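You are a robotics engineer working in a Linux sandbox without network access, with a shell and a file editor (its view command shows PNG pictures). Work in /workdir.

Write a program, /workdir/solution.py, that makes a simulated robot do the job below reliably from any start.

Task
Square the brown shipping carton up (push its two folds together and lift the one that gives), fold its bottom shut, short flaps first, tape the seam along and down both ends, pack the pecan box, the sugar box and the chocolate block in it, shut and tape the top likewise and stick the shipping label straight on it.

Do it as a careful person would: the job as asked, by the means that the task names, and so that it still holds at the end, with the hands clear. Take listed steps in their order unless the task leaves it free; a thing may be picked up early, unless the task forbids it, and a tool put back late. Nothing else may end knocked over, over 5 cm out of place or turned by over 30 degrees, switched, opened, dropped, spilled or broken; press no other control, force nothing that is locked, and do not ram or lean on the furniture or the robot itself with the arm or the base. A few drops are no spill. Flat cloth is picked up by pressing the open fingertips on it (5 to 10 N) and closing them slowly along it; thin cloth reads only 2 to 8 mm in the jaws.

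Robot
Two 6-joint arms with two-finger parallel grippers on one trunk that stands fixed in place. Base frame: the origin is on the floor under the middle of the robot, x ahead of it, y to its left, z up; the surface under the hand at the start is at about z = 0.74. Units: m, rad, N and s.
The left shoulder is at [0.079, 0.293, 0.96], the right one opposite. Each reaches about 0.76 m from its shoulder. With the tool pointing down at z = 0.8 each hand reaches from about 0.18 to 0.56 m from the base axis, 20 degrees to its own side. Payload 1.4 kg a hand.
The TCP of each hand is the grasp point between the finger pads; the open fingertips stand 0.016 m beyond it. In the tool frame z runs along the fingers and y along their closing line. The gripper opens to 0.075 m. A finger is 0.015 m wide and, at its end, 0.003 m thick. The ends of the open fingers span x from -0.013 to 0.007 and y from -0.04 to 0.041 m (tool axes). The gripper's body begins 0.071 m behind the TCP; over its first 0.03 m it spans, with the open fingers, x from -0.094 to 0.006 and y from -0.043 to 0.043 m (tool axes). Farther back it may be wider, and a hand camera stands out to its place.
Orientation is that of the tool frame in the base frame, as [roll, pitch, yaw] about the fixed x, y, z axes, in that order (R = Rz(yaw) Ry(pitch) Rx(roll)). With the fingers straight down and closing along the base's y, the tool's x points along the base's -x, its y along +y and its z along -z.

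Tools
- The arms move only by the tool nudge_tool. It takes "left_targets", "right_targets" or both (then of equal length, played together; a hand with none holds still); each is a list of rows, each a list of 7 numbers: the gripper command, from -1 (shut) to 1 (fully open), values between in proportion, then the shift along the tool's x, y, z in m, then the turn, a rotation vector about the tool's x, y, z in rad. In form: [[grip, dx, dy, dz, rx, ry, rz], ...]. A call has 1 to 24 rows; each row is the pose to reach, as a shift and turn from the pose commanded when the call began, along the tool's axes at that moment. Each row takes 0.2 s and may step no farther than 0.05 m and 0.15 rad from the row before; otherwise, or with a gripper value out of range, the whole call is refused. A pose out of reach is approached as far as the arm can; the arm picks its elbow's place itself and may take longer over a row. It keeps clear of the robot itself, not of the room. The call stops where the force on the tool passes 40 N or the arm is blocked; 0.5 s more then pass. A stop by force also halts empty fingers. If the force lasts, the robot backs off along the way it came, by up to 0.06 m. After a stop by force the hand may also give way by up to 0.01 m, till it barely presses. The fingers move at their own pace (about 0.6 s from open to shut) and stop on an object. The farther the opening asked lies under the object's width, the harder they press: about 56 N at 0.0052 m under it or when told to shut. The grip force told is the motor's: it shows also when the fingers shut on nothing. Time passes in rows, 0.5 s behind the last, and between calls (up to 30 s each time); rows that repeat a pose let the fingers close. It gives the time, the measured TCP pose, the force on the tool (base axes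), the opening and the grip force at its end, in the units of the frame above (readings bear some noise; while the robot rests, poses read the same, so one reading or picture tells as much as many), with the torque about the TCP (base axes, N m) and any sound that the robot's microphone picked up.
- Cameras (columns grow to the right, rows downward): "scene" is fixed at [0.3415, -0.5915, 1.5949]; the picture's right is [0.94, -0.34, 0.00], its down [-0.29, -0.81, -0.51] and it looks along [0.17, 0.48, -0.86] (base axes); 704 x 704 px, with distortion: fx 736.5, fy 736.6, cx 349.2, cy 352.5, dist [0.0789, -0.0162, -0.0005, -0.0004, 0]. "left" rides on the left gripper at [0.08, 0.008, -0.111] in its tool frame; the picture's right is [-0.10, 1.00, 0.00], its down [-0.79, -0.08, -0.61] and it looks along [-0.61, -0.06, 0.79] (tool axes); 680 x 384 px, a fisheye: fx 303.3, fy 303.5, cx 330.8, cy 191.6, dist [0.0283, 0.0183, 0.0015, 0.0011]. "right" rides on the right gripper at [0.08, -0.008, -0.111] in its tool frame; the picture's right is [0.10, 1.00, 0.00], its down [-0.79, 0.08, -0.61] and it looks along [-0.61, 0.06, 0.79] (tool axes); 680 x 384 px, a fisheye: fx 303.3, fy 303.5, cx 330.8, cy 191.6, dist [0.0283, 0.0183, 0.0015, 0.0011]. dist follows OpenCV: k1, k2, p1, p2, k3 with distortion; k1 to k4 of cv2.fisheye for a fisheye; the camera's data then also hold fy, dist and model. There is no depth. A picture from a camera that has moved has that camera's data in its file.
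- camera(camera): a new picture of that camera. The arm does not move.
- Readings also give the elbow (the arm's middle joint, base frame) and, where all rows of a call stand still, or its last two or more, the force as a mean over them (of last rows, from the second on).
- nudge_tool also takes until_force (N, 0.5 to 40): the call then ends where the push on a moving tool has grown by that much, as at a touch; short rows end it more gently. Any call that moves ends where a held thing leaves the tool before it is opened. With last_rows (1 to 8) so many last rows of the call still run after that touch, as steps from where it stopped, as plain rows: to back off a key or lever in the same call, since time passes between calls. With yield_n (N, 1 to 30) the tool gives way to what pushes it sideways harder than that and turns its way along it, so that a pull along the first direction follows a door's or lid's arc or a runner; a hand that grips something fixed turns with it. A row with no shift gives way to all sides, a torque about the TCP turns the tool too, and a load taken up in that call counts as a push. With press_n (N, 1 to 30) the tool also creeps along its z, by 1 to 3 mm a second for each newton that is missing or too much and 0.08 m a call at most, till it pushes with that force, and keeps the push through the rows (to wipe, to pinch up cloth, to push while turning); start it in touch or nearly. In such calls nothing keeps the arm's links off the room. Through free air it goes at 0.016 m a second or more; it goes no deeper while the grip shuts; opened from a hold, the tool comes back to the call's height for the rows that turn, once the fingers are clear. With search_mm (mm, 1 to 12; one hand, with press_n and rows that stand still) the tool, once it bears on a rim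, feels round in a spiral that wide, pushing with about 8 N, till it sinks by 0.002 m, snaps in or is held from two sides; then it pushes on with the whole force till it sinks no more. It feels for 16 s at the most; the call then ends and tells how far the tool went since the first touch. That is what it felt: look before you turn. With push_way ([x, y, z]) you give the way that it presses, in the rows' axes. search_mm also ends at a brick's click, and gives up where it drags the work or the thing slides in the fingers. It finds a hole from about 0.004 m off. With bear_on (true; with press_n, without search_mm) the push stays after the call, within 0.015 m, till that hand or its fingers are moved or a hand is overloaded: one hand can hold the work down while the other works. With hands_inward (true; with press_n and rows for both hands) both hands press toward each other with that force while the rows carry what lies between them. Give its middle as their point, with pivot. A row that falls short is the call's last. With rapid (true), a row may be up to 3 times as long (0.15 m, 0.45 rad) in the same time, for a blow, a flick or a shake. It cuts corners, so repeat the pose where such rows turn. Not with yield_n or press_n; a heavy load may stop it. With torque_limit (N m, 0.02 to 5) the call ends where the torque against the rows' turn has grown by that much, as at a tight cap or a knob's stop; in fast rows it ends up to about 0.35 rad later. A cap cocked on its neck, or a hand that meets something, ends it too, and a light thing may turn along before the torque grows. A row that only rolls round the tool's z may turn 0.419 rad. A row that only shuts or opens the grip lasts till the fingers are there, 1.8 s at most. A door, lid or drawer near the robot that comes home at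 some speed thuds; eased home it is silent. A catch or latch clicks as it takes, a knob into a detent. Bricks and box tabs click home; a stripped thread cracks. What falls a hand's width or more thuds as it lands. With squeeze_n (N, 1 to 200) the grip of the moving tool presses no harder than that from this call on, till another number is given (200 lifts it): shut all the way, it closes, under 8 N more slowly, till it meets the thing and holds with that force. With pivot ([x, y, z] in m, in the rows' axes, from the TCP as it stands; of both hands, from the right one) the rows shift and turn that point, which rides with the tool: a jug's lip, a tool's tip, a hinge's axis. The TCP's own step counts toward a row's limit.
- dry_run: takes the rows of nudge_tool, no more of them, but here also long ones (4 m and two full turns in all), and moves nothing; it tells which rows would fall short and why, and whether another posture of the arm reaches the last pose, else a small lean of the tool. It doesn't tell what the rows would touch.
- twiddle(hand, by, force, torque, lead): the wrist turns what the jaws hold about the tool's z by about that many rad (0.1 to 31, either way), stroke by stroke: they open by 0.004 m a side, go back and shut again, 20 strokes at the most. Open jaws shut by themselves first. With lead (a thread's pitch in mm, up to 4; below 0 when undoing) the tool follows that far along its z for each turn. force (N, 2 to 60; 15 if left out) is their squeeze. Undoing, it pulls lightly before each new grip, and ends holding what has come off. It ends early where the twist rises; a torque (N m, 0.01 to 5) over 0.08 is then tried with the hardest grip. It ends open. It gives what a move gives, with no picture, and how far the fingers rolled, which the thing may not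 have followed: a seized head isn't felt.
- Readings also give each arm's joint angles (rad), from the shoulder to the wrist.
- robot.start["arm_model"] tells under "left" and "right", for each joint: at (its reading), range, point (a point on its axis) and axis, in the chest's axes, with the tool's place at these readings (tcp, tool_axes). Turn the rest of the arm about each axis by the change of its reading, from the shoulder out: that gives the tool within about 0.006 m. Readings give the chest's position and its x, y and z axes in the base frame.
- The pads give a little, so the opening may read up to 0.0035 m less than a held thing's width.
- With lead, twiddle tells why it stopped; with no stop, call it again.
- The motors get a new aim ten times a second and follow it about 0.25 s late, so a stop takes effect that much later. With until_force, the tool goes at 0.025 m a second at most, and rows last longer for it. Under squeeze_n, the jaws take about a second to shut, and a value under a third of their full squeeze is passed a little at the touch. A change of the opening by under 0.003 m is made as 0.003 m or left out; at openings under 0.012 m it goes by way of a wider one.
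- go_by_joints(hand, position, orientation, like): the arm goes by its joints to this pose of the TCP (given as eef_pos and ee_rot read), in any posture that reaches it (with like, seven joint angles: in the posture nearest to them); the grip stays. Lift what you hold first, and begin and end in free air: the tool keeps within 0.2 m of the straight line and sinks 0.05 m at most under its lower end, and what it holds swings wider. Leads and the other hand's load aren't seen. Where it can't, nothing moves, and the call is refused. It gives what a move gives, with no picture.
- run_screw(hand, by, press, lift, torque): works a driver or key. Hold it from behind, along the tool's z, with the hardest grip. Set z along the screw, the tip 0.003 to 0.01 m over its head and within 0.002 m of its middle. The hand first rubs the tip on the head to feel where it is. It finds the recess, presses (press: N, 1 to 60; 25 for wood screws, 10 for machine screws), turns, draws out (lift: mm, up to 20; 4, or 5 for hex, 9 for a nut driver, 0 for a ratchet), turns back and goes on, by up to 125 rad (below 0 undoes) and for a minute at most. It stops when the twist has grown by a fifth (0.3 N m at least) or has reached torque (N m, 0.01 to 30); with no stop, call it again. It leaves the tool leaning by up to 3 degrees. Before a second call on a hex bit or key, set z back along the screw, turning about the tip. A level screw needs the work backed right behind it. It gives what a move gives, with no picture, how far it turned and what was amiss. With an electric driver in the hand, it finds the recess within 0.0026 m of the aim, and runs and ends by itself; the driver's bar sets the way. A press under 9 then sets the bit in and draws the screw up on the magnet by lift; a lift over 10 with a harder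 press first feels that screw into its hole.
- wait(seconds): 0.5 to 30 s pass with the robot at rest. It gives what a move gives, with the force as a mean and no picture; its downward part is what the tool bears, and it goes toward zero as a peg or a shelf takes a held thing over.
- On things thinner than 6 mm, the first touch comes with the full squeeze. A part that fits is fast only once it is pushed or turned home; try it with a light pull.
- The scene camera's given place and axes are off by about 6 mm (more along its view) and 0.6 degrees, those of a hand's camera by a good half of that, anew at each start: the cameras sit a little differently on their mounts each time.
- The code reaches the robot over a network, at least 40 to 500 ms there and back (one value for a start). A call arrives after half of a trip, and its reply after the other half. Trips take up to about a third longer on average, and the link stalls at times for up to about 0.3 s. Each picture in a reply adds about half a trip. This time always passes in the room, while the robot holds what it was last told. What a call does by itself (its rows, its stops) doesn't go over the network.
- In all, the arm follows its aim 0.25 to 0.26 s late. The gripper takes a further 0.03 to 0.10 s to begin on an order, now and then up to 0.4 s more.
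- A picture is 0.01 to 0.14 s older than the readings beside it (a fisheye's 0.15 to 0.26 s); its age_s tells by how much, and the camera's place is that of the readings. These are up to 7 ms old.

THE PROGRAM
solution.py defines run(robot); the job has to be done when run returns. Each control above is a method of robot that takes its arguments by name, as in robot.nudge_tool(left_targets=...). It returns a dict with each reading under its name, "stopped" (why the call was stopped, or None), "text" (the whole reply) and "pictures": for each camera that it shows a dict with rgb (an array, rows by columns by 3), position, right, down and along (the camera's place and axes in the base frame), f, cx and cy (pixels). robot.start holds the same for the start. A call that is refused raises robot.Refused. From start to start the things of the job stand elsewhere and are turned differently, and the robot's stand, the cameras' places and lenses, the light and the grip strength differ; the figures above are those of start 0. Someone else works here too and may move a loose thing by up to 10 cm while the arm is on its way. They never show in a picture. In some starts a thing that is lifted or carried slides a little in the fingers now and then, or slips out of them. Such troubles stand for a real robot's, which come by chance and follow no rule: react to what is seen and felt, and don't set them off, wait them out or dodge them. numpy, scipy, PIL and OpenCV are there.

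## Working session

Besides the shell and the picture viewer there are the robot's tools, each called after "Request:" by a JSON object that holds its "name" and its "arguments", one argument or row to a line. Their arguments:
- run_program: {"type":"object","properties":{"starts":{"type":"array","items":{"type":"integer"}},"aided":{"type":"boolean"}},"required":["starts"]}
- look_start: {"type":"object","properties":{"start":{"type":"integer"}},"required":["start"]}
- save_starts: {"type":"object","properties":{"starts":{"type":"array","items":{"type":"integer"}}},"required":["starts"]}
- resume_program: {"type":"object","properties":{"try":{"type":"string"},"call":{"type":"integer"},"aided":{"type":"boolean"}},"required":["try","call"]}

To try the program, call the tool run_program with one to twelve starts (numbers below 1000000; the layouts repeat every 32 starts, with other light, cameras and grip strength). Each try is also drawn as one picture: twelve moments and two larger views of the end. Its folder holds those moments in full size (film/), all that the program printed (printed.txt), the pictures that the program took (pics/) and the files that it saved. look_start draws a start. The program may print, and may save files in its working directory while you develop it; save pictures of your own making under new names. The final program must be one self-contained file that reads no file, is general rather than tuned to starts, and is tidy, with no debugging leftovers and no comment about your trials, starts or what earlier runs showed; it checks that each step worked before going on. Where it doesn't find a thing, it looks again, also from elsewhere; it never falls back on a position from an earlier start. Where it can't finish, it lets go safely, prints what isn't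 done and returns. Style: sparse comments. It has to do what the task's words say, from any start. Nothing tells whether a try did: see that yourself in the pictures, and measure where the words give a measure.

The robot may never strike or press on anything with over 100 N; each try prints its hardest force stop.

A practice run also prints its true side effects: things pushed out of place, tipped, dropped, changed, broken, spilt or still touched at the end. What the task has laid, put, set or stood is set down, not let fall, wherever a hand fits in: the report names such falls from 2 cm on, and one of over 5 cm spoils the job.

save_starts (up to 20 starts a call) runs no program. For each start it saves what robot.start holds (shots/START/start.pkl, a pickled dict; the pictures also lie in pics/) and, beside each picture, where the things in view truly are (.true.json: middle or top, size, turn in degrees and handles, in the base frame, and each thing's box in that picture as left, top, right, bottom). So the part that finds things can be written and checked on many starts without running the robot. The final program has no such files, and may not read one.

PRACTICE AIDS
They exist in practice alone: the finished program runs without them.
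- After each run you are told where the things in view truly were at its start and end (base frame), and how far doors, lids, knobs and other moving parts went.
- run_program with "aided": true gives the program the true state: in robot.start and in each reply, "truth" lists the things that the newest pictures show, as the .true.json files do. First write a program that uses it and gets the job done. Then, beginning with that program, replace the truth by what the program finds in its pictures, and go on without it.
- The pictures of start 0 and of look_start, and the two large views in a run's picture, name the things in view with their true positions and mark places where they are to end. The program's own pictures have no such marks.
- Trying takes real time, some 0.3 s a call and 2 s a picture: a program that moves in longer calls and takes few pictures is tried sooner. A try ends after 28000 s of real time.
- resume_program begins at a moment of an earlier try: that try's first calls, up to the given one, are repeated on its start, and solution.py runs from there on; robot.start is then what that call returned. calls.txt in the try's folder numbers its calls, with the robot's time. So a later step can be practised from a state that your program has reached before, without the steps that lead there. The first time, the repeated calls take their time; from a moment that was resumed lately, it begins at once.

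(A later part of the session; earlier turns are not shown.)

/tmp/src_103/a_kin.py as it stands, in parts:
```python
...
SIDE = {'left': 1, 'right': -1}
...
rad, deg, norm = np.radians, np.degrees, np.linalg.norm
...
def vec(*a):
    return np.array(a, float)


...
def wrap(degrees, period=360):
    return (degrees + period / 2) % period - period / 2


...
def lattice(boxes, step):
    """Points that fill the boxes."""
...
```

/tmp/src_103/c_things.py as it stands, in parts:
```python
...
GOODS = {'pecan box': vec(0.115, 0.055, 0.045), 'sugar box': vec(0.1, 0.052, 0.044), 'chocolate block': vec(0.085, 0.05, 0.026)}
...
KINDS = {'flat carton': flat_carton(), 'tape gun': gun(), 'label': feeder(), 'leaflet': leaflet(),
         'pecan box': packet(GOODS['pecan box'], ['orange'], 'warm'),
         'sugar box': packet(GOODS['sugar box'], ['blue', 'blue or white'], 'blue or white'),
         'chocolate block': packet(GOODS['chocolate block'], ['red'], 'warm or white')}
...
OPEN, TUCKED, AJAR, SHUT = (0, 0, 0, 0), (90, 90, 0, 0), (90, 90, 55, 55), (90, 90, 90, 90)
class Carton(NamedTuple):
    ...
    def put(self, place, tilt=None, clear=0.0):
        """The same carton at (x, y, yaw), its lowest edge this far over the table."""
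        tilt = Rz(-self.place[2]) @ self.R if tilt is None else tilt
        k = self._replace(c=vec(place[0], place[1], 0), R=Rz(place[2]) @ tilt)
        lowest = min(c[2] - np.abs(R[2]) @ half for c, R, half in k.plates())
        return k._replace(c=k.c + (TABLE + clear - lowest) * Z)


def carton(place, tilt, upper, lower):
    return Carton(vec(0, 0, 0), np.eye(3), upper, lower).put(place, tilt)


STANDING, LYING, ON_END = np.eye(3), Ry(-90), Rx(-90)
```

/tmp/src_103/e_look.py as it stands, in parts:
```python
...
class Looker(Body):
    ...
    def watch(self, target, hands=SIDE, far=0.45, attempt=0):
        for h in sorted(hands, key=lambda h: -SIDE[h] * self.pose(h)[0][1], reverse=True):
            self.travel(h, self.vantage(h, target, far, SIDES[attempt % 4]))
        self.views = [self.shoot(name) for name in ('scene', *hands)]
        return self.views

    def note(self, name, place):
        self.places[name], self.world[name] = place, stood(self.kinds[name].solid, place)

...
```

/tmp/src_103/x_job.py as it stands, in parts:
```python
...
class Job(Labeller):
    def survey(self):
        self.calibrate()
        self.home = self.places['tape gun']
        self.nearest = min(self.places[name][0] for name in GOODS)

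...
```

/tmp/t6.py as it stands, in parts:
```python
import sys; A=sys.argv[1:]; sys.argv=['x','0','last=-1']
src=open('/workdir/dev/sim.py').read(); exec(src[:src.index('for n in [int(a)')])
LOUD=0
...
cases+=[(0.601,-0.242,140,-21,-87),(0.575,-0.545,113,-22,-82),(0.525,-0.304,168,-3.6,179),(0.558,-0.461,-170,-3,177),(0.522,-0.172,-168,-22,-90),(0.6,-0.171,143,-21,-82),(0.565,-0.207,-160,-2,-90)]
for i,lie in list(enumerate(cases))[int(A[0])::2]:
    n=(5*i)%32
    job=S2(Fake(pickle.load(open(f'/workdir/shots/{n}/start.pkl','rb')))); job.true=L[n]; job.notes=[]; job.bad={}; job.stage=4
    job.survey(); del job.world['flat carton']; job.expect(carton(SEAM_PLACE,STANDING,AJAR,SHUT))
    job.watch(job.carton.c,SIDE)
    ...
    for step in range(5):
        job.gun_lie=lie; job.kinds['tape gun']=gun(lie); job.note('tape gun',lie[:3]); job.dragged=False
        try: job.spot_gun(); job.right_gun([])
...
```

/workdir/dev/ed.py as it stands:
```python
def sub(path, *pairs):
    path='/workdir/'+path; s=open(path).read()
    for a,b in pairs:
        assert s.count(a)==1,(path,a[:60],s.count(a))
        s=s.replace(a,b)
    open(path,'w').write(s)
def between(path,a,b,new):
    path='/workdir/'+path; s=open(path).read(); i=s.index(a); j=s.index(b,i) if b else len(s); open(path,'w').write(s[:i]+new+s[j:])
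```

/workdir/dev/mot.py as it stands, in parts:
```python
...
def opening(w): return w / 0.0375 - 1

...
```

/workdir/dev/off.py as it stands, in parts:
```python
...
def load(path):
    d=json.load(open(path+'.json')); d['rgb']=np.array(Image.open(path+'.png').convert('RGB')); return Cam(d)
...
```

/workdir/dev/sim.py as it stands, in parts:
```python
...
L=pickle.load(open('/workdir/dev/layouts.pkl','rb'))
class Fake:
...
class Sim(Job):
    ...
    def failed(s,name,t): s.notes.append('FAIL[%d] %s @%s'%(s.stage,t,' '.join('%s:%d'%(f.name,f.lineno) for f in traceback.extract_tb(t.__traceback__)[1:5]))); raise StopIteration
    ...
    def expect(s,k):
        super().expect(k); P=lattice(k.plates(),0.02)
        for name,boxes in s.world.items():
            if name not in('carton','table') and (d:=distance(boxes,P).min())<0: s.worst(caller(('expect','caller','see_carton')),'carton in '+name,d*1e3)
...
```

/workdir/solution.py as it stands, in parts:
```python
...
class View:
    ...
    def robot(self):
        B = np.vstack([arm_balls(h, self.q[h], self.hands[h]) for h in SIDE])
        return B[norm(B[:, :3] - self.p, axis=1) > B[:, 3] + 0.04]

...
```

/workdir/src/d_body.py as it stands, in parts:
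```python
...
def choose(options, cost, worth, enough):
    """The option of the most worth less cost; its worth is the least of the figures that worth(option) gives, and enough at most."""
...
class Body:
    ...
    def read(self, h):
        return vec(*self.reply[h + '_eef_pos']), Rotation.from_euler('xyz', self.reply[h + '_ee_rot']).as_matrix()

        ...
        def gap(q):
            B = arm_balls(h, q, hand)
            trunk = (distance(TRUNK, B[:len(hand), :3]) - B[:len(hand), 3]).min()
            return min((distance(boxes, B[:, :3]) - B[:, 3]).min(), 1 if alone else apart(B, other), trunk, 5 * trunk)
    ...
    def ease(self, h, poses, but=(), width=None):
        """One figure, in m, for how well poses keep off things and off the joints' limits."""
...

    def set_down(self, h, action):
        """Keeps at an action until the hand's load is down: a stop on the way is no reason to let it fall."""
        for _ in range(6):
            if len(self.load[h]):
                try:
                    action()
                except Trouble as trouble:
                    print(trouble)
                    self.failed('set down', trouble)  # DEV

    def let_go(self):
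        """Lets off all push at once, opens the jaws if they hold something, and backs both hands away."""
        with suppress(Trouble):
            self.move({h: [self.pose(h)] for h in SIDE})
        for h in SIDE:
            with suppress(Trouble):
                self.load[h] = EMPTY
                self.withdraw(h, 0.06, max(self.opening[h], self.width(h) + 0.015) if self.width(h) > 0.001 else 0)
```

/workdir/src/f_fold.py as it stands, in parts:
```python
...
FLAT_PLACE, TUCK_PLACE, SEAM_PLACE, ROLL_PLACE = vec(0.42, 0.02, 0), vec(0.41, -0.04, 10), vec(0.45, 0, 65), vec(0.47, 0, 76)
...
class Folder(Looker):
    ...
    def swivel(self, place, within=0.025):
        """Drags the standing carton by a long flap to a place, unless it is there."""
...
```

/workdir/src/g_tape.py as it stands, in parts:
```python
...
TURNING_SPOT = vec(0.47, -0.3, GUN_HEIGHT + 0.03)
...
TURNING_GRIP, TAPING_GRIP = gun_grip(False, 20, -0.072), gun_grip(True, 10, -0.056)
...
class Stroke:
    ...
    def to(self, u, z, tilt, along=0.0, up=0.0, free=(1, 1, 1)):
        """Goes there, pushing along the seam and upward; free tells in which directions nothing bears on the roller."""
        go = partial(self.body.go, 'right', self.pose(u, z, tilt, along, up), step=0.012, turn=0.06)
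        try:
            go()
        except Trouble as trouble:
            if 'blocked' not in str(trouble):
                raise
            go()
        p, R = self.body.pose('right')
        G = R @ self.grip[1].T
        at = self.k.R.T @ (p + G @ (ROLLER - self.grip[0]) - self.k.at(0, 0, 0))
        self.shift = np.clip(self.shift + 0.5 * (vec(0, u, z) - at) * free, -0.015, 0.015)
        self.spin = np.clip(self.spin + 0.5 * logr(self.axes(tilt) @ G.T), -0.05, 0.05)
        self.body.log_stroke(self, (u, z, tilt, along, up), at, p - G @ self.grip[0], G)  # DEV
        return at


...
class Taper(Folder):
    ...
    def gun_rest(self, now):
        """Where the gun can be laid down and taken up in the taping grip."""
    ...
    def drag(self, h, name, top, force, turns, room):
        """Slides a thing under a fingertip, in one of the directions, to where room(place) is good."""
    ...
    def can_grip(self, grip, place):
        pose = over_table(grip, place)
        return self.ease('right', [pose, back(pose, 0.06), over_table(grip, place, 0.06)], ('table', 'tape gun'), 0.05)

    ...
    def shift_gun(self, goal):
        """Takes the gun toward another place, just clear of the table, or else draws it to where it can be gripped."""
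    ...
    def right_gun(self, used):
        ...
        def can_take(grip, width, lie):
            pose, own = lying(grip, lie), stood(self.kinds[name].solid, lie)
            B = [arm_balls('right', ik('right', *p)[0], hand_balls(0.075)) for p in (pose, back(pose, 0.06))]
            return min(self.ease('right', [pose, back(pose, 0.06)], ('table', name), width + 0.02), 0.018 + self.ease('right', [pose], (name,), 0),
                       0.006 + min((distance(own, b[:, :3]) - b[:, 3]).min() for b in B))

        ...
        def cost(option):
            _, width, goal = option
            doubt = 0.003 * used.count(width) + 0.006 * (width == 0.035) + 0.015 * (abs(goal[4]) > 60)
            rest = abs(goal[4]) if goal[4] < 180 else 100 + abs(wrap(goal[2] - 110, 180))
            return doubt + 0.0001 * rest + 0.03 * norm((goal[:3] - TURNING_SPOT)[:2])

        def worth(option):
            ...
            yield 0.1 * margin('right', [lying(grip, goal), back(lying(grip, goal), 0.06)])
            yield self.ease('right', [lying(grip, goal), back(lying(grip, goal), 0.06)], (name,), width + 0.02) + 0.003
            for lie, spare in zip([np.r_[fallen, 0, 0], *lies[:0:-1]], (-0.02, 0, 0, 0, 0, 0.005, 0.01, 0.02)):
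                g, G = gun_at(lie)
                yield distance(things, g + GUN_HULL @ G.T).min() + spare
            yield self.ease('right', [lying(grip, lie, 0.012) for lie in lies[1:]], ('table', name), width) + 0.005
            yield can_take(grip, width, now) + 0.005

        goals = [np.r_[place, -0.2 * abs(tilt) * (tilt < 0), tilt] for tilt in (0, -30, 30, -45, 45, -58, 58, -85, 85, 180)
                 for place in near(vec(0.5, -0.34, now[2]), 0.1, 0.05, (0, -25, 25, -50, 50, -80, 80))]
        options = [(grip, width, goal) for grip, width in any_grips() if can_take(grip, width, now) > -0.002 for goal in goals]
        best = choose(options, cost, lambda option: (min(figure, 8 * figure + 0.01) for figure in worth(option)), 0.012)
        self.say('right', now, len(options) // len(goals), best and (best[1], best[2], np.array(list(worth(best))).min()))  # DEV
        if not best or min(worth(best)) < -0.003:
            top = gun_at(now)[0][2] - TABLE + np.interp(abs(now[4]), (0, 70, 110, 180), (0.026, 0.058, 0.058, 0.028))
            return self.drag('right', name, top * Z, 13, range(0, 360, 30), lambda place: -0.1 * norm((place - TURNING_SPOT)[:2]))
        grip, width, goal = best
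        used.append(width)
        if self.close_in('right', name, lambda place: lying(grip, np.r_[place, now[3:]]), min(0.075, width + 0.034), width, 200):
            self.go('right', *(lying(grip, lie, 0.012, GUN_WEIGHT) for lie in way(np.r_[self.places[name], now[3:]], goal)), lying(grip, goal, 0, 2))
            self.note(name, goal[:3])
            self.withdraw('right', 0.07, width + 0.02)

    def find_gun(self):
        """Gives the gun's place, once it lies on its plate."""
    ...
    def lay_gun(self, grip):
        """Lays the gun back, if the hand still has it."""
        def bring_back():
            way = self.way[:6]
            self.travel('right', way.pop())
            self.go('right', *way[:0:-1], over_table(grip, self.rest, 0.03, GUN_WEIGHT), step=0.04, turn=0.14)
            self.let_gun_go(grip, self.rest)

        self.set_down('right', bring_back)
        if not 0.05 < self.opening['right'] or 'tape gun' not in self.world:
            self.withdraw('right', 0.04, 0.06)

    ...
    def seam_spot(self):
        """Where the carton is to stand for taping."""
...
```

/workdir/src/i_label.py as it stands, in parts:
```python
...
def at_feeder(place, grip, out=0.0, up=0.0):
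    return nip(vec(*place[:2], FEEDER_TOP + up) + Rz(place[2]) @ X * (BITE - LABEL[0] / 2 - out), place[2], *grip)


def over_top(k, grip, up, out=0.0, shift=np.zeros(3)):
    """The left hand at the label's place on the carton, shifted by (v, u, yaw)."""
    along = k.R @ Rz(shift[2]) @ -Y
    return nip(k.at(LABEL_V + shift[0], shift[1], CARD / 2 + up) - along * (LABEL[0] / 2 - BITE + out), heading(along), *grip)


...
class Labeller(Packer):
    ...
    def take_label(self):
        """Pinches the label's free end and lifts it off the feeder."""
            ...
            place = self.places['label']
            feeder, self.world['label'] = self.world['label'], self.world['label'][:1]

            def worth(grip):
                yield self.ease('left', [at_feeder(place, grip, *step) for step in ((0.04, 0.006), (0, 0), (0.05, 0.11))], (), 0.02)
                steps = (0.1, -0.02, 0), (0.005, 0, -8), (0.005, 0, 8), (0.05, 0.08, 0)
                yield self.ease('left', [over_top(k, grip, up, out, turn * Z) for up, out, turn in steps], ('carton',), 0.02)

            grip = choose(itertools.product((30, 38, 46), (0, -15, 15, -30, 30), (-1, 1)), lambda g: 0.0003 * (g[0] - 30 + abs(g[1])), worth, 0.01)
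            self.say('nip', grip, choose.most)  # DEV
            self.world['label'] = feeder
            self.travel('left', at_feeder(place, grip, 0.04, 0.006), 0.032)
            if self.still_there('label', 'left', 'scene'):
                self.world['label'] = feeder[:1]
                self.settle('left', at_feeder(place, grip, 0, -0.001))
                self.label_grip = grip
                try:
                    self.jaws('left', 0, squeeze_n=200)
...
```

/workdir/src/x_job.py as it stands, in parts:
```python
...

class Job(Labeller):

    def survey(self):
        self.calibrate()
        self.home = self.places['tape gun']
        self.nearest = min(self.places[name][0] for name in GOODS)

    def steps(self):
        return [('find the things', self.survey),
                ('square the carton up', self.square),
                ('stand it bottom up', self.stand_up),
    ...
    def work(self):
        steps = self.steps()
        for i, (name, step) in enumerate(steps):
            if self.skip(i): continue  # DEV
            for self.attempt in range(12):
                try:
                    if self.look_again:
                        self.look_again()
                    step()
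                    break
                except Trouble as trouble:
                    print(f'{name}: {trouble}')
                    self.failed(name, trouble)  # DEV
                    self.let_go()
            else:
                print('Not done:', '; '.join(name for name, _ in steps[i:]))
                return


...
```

```bash
cd /workdir; cat > /tmp/e2.py <<'E'
exec(open('/workdir/dev/ed.py').read())
sub('src/g_tape.py',
('''0.018 + self.ease('right', [pose], (name,), 0),''','''0.014 + self.ease('right', [pose], (name,), 0),'''),
('''else 100 + abs(wrap''','''else 200 + abs(wrap'''))
E
python3 /tmp/e2.py; cat > /tmp/t9.py <<'E'
import sys; A=sys.argv[1:]; sys.argv=['x','0','last=-1']
src=open('/workdir/dev/sim.py').read(); exec(src[:src.index('for n in [int(a)')])
LOUD=0
class S2(Sim):
    def say(s,*a,**k):
        if a[0]=='drag': print('    ',a)
    def best_grasp(s,options):
        r=super().best_grasp(options); print('    grasp',r[0],'%.3f'%choose.most,'z',r[1][0][1][:,2].round(2)); return r
for n,lower,place in ((18,OPEN,(0.468,0.049,81)),(18,OPEN,(0.477,0.069,90)),(19,SHUT,(0.477,0.069,90)),(3,SHUT,(0.4,-0.07,50)),(4,OPEN,(0.52,-0.05,40)),(5,SHUT,(0.53,0.03,65))):
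    job=S2(Fake(pickle.load(open(f'/workdir/shots/{n}/start.pkl','rb')))); job.true=L[n]; job.notes=[]; job.bad={}; job.stage=4
    job.survey(); del job.world['flat carton']; job.expect(carton(vec(*place),STANDING,AJAR,lower)); job.watch(job.carton.c,SIDE)
    try: job.swivel(SEAM_PLACE,0.055)
    except BaseException as e: print(repr(e))
    print(n,place,job.carton.place,job.bad,job.notes)
for n,gunp in ((18,(0.635,-0.169,158)),(18,(0.574,-0.146,-158)),(3,(0.68,-0.1,120)),(4,(0.66,-0.05,-110))):
    job=S2(Fake(pickle.load(open(f'/workdir/shots/{n}/start.pkl','rb')))); job.true=L[n]; job.notes=[]; job.bad={}; job.stage=4
    job.survey(); del job.world['flat carton']; job.expect(carton(SEAM_PLACE,STANDING,AJAR,OPEN)); job.watch(job.carton.c,SIDE)
    job.note('tape gun',vec(*gunp)); P=lattice(KINDS['tape gun'].solid,0.02)
    for i in range(6):
        p=job.find_gun(); print(n,p,'gap %.3f'%job.gap(P,p,'tape gun'),'grip %.3f'%job.can_grip(TAPING_GRIP,p))
        if job.can_grip(TAPING_GRIP,p)>0.007: break
        try: job.shift_gun(job.gun_rest(p))
        except BaseException as e: print(repr(e)); break
E
export OMP_NUM_THREADS=1 OPENBLAS_NUM_THREADS=1; (timeout 280 python3 /tmp/t9.py > /tmp/o2 2>&1 & (timeout 280 python3 /tmp/t6.py 1 > /tmp/o1 2>&1) & timeout 280 python3 /tmp/t6.py 0 > /tmp/o0 2>&1; wait); cat /tmp/o2; cat /tmp/o0 /tmp/o1 | tr -s ' ' | sort | grep -E '^\[ ?(1[78]|-8|-90. 1)'
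```

```text
    grasp left 0.005 z [ 0.48 -0.66 -0.58]
18 (0.468, 0.049, 81) [ 0.45  0.   65.  ] {} []
    grasp left 0.005 z [ 0.57 -0.58 -0.58]
18 (0.477, 0.069, 90) [ 0.45  0.   65.  ] {} []
    grasp left 0.005 z [ 0.57 -0.58 -0.58]
19 (0.477, 0.069, 90) [ 0.45  0.   65.  ] {} []
    grasp left 0.005 z [ 0.07 -0.81 -0.58]
3 (0.4, -0.07, 50) [ 0.45  0.   65.  ] {} []
    grasp left 0.005 z [-0.08 -0.81 -0.58]
4 (0.52, -0.05, 40) [ 0.45  0.   65.  ] {} []
    grasp left 0.005 z [ 0.28 -0.77 -0.58]
5 (0.53, 0.03, 65) [ 0.45  0.   65.  ] {} []
18 [  0.635  -0.169 158.   ] gap -0.027 grip -0.070
     ('drag', 'tape gun', array([ 0.0139, -0.099 ,  0.    ]), 0.019000000000000003, np.float64(0.025260515348734497))
18 [  0.6489  -0.268  158.    ] gap 0.034 grip -0.071
     ('drag', 'tape gun', array([-0.099 , -0.0139,  0.    ]), 0.016, np.float64(0.027392745476763597))
18 [  0.5499  -0.2819 158.    ] gap 0.025 grip -0.071
18 [ 0.5502 -0.3197 75.    ] gap 0.037 grip 0.024
18 [   0.574   -0.146 -158.   ] gap -0.000 grip -0.072
     ('drag', 'tape gun', array([-0.0195, -0.1386,  0.    ]), np.float64(0.011063681341021758), np.float64(0.02006368134102176))
18 [   0.5545   -0.2846 -158.    ] gap 0.008 grip -0.072
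18 [   0.5502   -0.3197 -285.    ] gap 0.037 grip 0.024
3 [  0.68  -0.1  120.  ] gap -0.001 grip -0.065
     ('drag', 'tape gun', array([-0.07  , -0.1212,  0.    ]), np.float64(-0.02011144669571991), np.float64(-0.01111144669571991))
3 [  0.61    -0.2212 120.    ] gap 0.003 grip -0.067
     ('drag', 'tape gun', array([-0.07  , -0.1212,  0.    ]), 0.019000000000000003, np.float64(0.031442201176415))
3 [  0.54    -0.3425 120.    ] gap 0.046 grip -0.069
3 [ 0.5338 -0.3438 75.    ] gap 0.062 grip 0.030
4 [   0.66   -0.05 -110.  ] gap -0.001 grip -0.069
     ('drag', 'tape gun', array([-0.1072, -0.09  ,  0.    ]), np.float64(-0.02334799119125261), np.float64(-0.01434799119125261))
4 [   0.5528   -0.14   -110.    ] gap -0.005 grip -0.070
     ('drag', 'tape gun', array([ 0.0174, -0.0985,  0.    ]), 0.016, np.float64(0.026157279227264928))
4 [   0.5701   -0.2385 -110.    ] gap 0.044 grip -0.069
4 [  0.5355  -0.2659 -67.5   ] gap 0.022 grip -0.020
     ('drag', 'tape gun', array([ 0.0115, -0.0277,  0.    ]), 0.021, np.float64(0.02589841680434929))
4 [  0.547   -0.2936 -67.5   ] gap 0.042 grip 0.007
     ('drag', 'tape gun', array([ 0.0115, -0.0277,  0.    ]), 0.021, np.float64(0.028419623328259425))
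4 [  0.5585  -0.3213 -67.5   ] gap 0.063 grip 0.027
[ 177. -170. 0.558 -0.461] w35 y-220 t45 FLAT 2s 
[ 180. -120. 0.6 -0.25] drag(0.48 -0.32) w35 y-200 t58 FLAT 6s 
[ 180. -150. 0.6 -0.3] drag(0.46 -0.30) w35 y-200 t45 FLAT 8s 
[-82. 113. 0.575 -0.545] w22 y138 t0 FLAT 1s 
[-82. 143. 0.6 -0.171] w22 y143 t0 FLAT 1s 
[-87. 140. 0.601 -0.242] w22 y140 t0 FLAT 3s 
[-90. 120. 0.62 -0.2 ] w35 y70 t-45 FLAT 3s 
[-90. 150. 0.65 -0.33] drag(0.51 -0.33) w52 y230 t-45 FLAT 5s 
[-90. 180. 0.58 -0.2 ] w52 y260 t-45 FLAT 2s 
[179. 168. 0.525 -0.304] w35 y168 t-58 FLAT 3s 
[180. 0. 0.55 -0.3 ] w35 y0 t58 FLAT 5s 
[180. 120. 0.62 -0.2 ] w35 y170 t-45 FLAT 7s 
[180. 150. 0.65 -0.33] drag(0.55 -0.33) w35 y175 t-58 FLAT 8s 
[180. 180. 0.58 -0.2 ] drag(0.46 -0.27) w22 y100 t180 w22 y100 t180 w22 y100 t180 w22 y100 t180 28s 
[180. 60. 0.55 -0.35] w35 y-20 t-45 FLAT 13s 
```

```bash
cd /workdir; cat > /tmp/e2.py <<'E'
exec(open('/workdir/dev/ed.py').read())
sub('src/g_tape.py',
('''            doubt = 0.003 * used.count(width) + 0.006 * (width == 0.035) + 0.015 * (abs(goal[4]) > 60)
            rest = abs(goal[4]) if goal[4] < 180 else 200 + abs(wrap(goal[2] - 110, 180))
            return doubt + 0.0001 * rest + 0.03 * norm((goal[:3] - TURNING_SPOT)[:2])
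''','''            doubt = 0.003 * used.count(width) + 0.006 * (width == 0.035) + 0.015 * (abs(goal[4]) > 60)
            return doubt + 0.0001 * abs(goal[4]) + 0.03 * norm((goal[:3] - TURNING_SPOT)[:2])
'''),
(''', -85, 85, 180)''',''', -85, 85)'''),
('''        options = [(grip, width, goal) for grip''','''        goals += [vec(0.55, -0.34, yaw, 0, 180) for yaw in (145, -30) if abs(now[4]) > 150 and abs(wrap(yaw - now[2])) > 15]
        options = [(grip, width, goal) for grip'''))
E
python3 /tmp/e2.py; sed 's/list(enumerate(cases))\[int(A\[0\])::2\]/[(i,cases[i]) for i in (9,)]/' /tmp/t6.py > /tmp/t6b.py; python3 /tmp/t6b.py 0; bash dev/all.sh
```

```text
[180.   180.     0.58  -0.2 ] drag(0.46 -0.27) drag(0.49 -0.27) drag(0.46 -0.27) drag(0.49 -0.27) drag(0.46 -0.27) 28s 
4 [1]square carton in sugar box -3; [1]part_walls r tape gun -2; [1]handling carton in sugar box -1
6 [1]square carton in sugar box -2; [1]part_walls r tape gun -8
15 [1]square carton in sugar box -3
19 [1]part_walls r tape gun -3
20 [8]drag l chocolate block -5
22 [1]part_walls r sugar box -3
23 [1]square carton in chocolate block -1; [1]part_walls r sugar box -7
25 [1]square carton in sugar box -3
26 [1]part_walls r tape gun -4; [10]run_strip r trunk -1; [10]cut_strip r trunk -5
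27 [1]part_walls r tape gun -3
28 [1]part_walls r tape gun -2
29 [1]part_walls r tape gun -1
30 [1]part_walls r tape gun -3
```

```bash
cd /workdir; cat > /tmp/e2.py <<'E'
exec(open('/workdir/dev/ed.py').read())
sub('src/g_tape.py',
('''        goals += [vec(0.55, -0.34, yaw, 0, 180) for yaw in (145, -30) if abs(now[4]) > 150 and abs(wrap(yaw - now[2])) > 15]
''',''),
('''            return self.drag('right', name, top * Z, 13, range(0, 360, 30), lambda place: -0.1 * norm((place - TURNING_SPOT)[:2]))
''','''            spot = TURNING_SPOT[:2] + (norm((now[:3] - TURNING_SPOT)[:2]) < 0.05) * vec(0.08, -0.06)
            return self.drag('right', name, top * Z, 13, range(0, 360, 30), lambda place: -0.1 * norm(place[:2] - spot))
'''))
E
python3 /tmp/e2.py; cat > /tmp/t10.py <<'E'
import sys; sys.argv=['x','0','last=-1']
src=open('/workdir/dev/sim.py').read(); exec(src[:src.index('for n in [int(a)')])
LOUD=0
class S2(Sim):
    def say(s,*a,**k):
        if a[0]=='nip': s.nip=a[1:]; raise StopIteration
out=[]
for n in range(32):
    job=S2(Fake(pickle.load(open(f'/workdir/shots/{n}/start.pkl','rb')))); job.true=L[n]; job.notes=[]; job.bad={}; job.stage=11
    job.survey()
    for x in ('flat carton',*GOODS): del job.world[x]
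    job.expect(carton(SEAM_PLACE,STANDING,SHUT,SHUT)); sp=job.seam_spot(); r=[]
    for d in (vec(0,0,0),vec(-0.005,0.015,0),vec(0.01,0.01,-5)):
        job.expect(carton(sp+d,STANDING,SHUT,SHUT)); job.note('label',L[n]['label'])
        try: job.take_label()
        except StopIteration: pass
        g,m=job.nip; r.append('%s %d'%(g,(m+0.0003*(g[0]-30+abs(g[1])))*1e3))
    print(n,L[n]['label'].round(2),sp.round(2),*r)
E
export OMP_NUM_THREADS=1 OPENBLAS_NUM_THREADS=1; (python3 /tmp/t6b.py 0 & python3 /tmp/t10.py | tr -s ' '; wait)
```

```text
0 [ 0.59 0.24 33. ] [ 0.45 0. 65. ] (46, 0, 1) 3 (46, -15, 1) 7 (46, -15, 1) 7
1 [0.57 0.21 0. ] [ 0.45 0. 65. ] (30, 0, -1) 10 (30, 0, -1) 8 (30, 0, -1) 7
2 [0.48 0.35 3. ] [ 0.44 -0.02 61. ] (38, 0, 1) 9 (38, 0, 1) 9 (38, 0, 1) 9
3 [ 0.61 0.27 22. ] [ 0.45 0. 65. ] (30, 0, 1) 10 (30, 0, 1) 10 (30, 0, -1) 9
4 [0.52 0.26 0. ] [ 0.45 0. 65. ] (30, 0, -1) 10 (30, 0, -1) 10 (30, 0, -1) 10
5 [ 0.54 0.31 -5. ] [ 0.45 -0.01 61. ] (30, 0, -1) 10 (30, 0, -1) 10 (30, 0, -1) 10
6 [ 0.69 0.31 -2. ] [ 0.45 0. 65. ] (30, 0, -1) 10 (30, 0, -1) 10 (30, 0, -1) 10
7 [0.57 0.26 0. ] [ 0.45 0. 65. ] (30, 0, -1) 10 (30, 0, -1) 10 (30, 0, -1) 10
8 [0.64 0.34 9. ] [ 0.45 0. 65. ] (30, 0, -1) 10 (30, 0, -1) 10 (30, 0, -1) 10
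9 [0.52 0.21 0. ] [ 0.45 -0.01 65. ] (30, 0, -1) 10 (30, 0, -1) 10 (30, 0, -1) 10
10 [ 0.61 0.24 -20. ] [ 0.45 0. 65. ] (30, 0, -1) 10 (30, 0, -1) 10 (30, 0, -1) 10
11 [ 0.62 0.35 29. ] [ 0.45 0. 65. ] (30, 0, -1) 10 (30, 0, -1) 10 (30, 0, -1) 10
12 [ 0.63 0.37 -31. ] [ 0.45 0. 65. ] (30, 0, -1) 10 (30, 0, -1) 10 (30, 0, -1) 10
13 [ 0.59 0.22 30. ] [ 0.45 0. 65. ] (46, -15, 1) 7 (30, -30, -1) 6 (30, -30, -1) 6
14 [ 0.54 0.34 -2. ] [ 0.45 0. 65. ] (30, 0, -1) 10 (30, 0, -1) 10 (30, 0, -1) 10
15 [ 0.61 0.24 -28. ] [ 0.45 0. 65. ] (30, 0, -1) 10 (30, 0, -1) 10 (30, 0, -1) 10
16 [0.62 0.31 0. ] [ 0.45 0. 65. ] (30, 0, -1) 10 (30, 0, -1) 10 (30, 0, -1) 10
17 [ 0.62 0.23 -5. ] [ 0.45 0. 65. ] (30, 0, -1) 10 (30, 0, -1) 10 (30, 0, -1) 10
18 [0.59 0.35 4. ] [ 0.45 0. 65. ] (30, 0, -1) 10 (30, 0, -1) 10 (30, 0, -1) 10
19 [0.46 0.23 1. ] [ 0.45 0. 65. ] (30, 0, 1) 9 (30, 0, 1) 7 (30, 0, 1) 9
20 [ 0.55 0.33 -33. ] [ 0.45 0. 65. ] (30, 0, -1) 10 (30, 0, -1) 10 (30, 0, -1) 10
21 [0.62 0.3 5. ] [ 0.45 0. 65. ] (30, 0, -1) 10 (30, 0, -1) 10 (30, 0, -1) 10
22 [ 0.58 0.15 16. ] [ 0.44 -0.02 69. ] (30, -15, -1) 8 (30, -15, -1) 8 (30, -15, -1) 5
23 [ 0.56 0.27 -12. ] [ 0.45 0. 65. ] (30, 0, -1) 10 (30, 0, -1) 10 (30, 0, -1) 10
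24 [ 0.6 0.36 -38. ] [ 0.45 0. 65. ] (30, 0, -1) 10 (30, 0, -1) 10 (30, 0, -1) 10
25 [ 0.5 0.2 -2. ] [ 0.44 -0.01 61. ] (30, 0, -1) 10 (30, 0, -1) 10 (30, 0, -1) 10
26 [ 0.5 0.27 -3. ] [ 0.42 -0.03 57. ] (30, 0, -1) 10 (30, 0, -1) 10 (30, 0, -1) 10
27 [0.52 0.31 0. ] [ 0.45 0. 65. ] (30, 0, -1) 10 (30, 0, -1) 10 (30, 0, -1) 10
28 [ 0.58 0.26 -4. ] [ 0.45 0. 65. ] (30, 0, -1) 10 (30, 0, -1) 10 (30, 0, -1) 10
29 [0.57 0.21 0. ] [ 0.45 0. 65. ] (30, 0, -1) 10 (30, 0, -1) 8 (30, 0, -1) 7
30 [ 0.56 0.31 31. ] [ 0.44 0. 65. ] (30, 0, 1) 10 (30, 0, 1) 10 (30, 0, 1) 10
31 [0.56 0.29 2. ] [ 0.45 0. 65. ] (30, 0, -1) 10 (30, 0, -1) 10 (30, 0, -1) 10
[180.   180.     0.58  -0.2 ] drag(0.46 -0.27) drag(0.48 -0.29) w35 y155 t58 FLAT 18s 
```

```bash
cd /workdir; cat > /tmp/t11.py <<'E'
import sys; sys.argv=['x','0','last=-1']
src=open('/workdir/dev/sim.py').read(); exec(src[:src.index('for n in [int(a)')])
LOUD=0
for n in (0,13,22):
    job=Sim(Fake(pickle.load(open(f'/workdir/shots/{n}/start.pkl','rb')))); job.true=L[n]; job.notes=[]; job.bad={}; job.stage=11
    job.survey()
    for x in ('flat carton',*GOODS): del job.world[x]
    job.expect(carton(SEAM_PLACE,STANDING,SHUT,SHUT)); k=job.carton.put(job.seam_spot()); job.expect(k); place=L[n]['label']; job.world['label']=job.world['label'][:1]
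    for grip in itertools.product((30,38,46),(0,-15,-30,-40),(-1,1)):
        a=job.ease('left', [at_feeder(place, grip, *step) for step in ((0.04, 0.006), (0, 0), (0.05, 0.11))], (), 0.02)
        steps = (0.1, -0.02, 0), (0.005, 0, -8), (0.005, 0, 8), (0.05, 0.08, 0)
        b=job.ease('left', [over_top(k, grip, up, out, turn * Z) for up, out, turn in steps], ('carton',), 0.02)
        if min(a,b)>-0.03: print(n,grip,'%d %d'%(a*1e3,b*1e3),end=' | ')
    print()
E
python3 /tmp/t11.py; grep -h 'nip' runs/*/printed.txt | sed 's/.*nip//' | cut -d')' -f1 | sort | uniq -c; grep -h 'nip' runs/103_start64/printed.txt
```

```text
0 (30, 0, 1) -15 20 | 0 (30, -15, 1) -15 27 | 0 (30, -30, -1) 6 28 | 0 (30, -30, 1) -6 23 | 0 (30, -40, -1) 5 35 | 0 (30, -40, 1) 3 21 | 0 (38, 0, 1) -10 34 | 0 (38, -15, 1) 0 44 | 0 (38, -30, -1) 0 29 | 0 (38, -30, 1) 7 35 | 0 (38, -40, -1) 4 32 | 0 (38, -40, 1) 7 32 | 0 (46, 0, 1) 3 49 | 0 (46, -15, 1) 7 58 | 0 (46, -30, 1) 6 48 | 0 (46, -40, 1) 5 43 | 
13 (30, 0, 1) -13 20 | 13 (30, -15, 1) -16 27 | 13 (30, -30, -1) 6 28 | 13 (30, -30, 1) -11 23 | 13 (30, -40, -1) 5 35 | 13 (30, -40, 1) -3 21 | 13 (38, 0, 1) -10 34 | 13 (38, -15, 1) -2 44 | 13 (38, -30, -1) 3 29 | 13 (38, -30, 1) 6 35 | 13 (38, -40, -1) 4 32 | 13 (38, -40, 1) 7 32 | 13 (46, 0, 1) 0 49 | 13 (46, -15, 1) 7 58 | 13 (46, -30, 1) 6 48 | 13 (46, -40, -1) 1 31 | 13 (46, -40, 1) 5 43 | 
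22 (30, 0, 1) -16 16 | 22 (30, -15, -1) 8 15 | 22 (30, -15, 1) -18 23 | 22 (30, -30, -1) 6 23 | 22 (30, -30, 1) -14 29 | 22 (30, -40, -1) 5 26 | 22 (30, -40, 1) -11 25 | 22 (38, 0, 1) -16 31 | 22 (38, -15, -1) 3 10 | 22 (38, -15, 1) -10 40 | 22 (38, -30, -1) 5 19 | 22 (38, -30, 1) -5 41 | 22 (38, -40, -1) 4 22 | 22 (38, -40, 1) 2 35 | 22 (46, 0, 1) -14 45 | 22 (46, -15, 1) -6 55 | 22 (46, -30, -1) 4 15 | 22 (46, -30, 1) 4 53 | 22 (46, -40, -1) 2 18 | 22 (46, -40, 1) 5 47 | 
     46  (30, 0, -1
     25  (30, 0, 1
      2  (38, 0, -1
      1  (38, 0, 1
#553 nip (30, 0, 1) 0.01
```

```bash
cd /workdir; cat > /tmp/e2.py <<'E'
exec(open('/workdir/dev/ed.py').read())
sub('src/i_label.py',
('''            grip = choose(itertools.product((30, 38, 46), (0, -15, 15, -30, 30), (-1, 1)), lambda g: 0.0003 * (g[0] - 30 + abs(g[1])), worth, 0.01)
''','''            grips = itertools.product((30, 38, 46), (0, -15, 15, -30, 30), (-1, 1))
            grip = choose(grips, lambda grip: 0.0005 * (grip[0] - 30) + 0.00015 * abs(grip[1]), worth, 0.008)
'''))
between('src/d_body.py','    def set_down(self','    def let_go(self','''    def set_down(self, h, action):
        """Keeps at an action while the hand has a load, as a stop is no reason to let that fall; tells whether it got through."""
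        for _ in range(6):
            if not len(self.load[h]):
                break
            try:
                action()
                return True
            except Trouble as trouble:
                print(trouble)
                self.failed('set down', trouble)  # DEV
        return False

''')
sub('src/g_tape.py',
('''        self.set_down('right', bring_back)
        if not 0.05 < self.opening['right'] or 'tape gun' not in self.world:
''','''        if not self.set_down('right', bring_back):
'''))
sub('src/x_job.py',
('''class Job(Labeller):

''','''PATIENCE = 1800


class Job(Labeller):
    """Takes the steps in their order, and tries each again from what it sees until it has worked."""

'''),
('''            for self.attempt in range(12):
''','''            for self.attempt in itertools.takewhile(lambda n: not n or self.reply['time'] < PATIENCE, range(12)):
'''),
('''                except Trouble as trouble:
''','''                except (Trouble, self.robot.Refused) as trouble:
'''))
E
python3 /tmp/e2.py; grep -n -A16 'def set_down' src/d_body.py; python3 dev/build.py final; wc solution.py; grep -n -i -E 'DEV|debug|start [0-9]|trial|run [0-9]|truth|open\(|pickle|choose\.most|self\.(say|peek|log_|checkpoint|failed|skip)' solution.py; awk '{ if (length($0)>150) print FILENAME": "FNR": "length($0) }' solution.py | wc -l; python3 - <<'E'
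import ast,re,collections
s=open('/workdir/solution.py').read(); t=ast.parse(s)
words=collections.Counter(re.findall(r'[A-Za-z_]\w*',s))
names=set()
for n in ast.walk(t):
    if isinstance(n,(ast.FunctionDef,ast.ClassDef)): names.add(n.name)
    if isinstance(n,ast.Name) and isinstance(n.ctx,ast.Store): names.add(n.id)
    if isinstance(n,ast.Attribute) and isinstance(n.ctx,ast.Store): names.add(n.attr)
    if isinstance(n,(ast.Import,ast.ImportFrom)): names|={a.asname or a.name for a in n.names}
print('once:',sorted(x for x in names if words[x]<2))
for f in ast.walk(t):
    if isinstance(f,ast.FunctionDef):
        st={n.id for n in ast.walk(f) if isinstance(n,ast.Name) and isinstance(n.ctx,ast.Store)}|{a.arg for a in f.args.args}
        ld={n.id for n in ast.walk(f) if isinstance(n,ast.Name) and isinstance(n.ctx,ast.Load)}
        u=st-ld-{'_','self'}
        if u: print(f.name,u)
E
export OMP_NUM_THREADS=1 OPENBLAS_NUM_THREADS=1; (python3 dev/sim.py 0 2 22 & python3 dev/sim.py 13 19 1; wait)
```

```text
236:    def set_down(self, h, action):
237-        """Keeps at an action while the hand has a load, as a stop is no reason to let that fall; tells whether it got through."""
238-        for _ in range(6):
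239-            if not len(self.load[h]):
240-                break
241-            try:
242-                action()
243-                return True
244-            except Trouble as trouble:
245-                print(trouble)
246-                self.failed('set down', trouble)  # DEV
247-        return False
248-
249-    def let_go(self):
250-        """Lets off all push at once, opens the jaws if they hold something, and backs both hands away."""
251-        with suppress(Trouble):
252-            self.move({h: [self.pose(h)] for h in SIDE})
  2357  15296 117021 solution.py
5
once: ['run']
13 calls 386 rows 2659 pics 142 18s 
0 calls 380 rows 2602 pics 139 18s 
2 calls 382 rows 2656 pics 142 15s 
19 calls 383 rows 2593 pics 142 26s [1]part_walls r tape gun -3
22 calls 380 rows 2597 pics 139 21s [1]part_walls r sugar box -3
1 calls 388 rows 2676 pics 145 17s 
```

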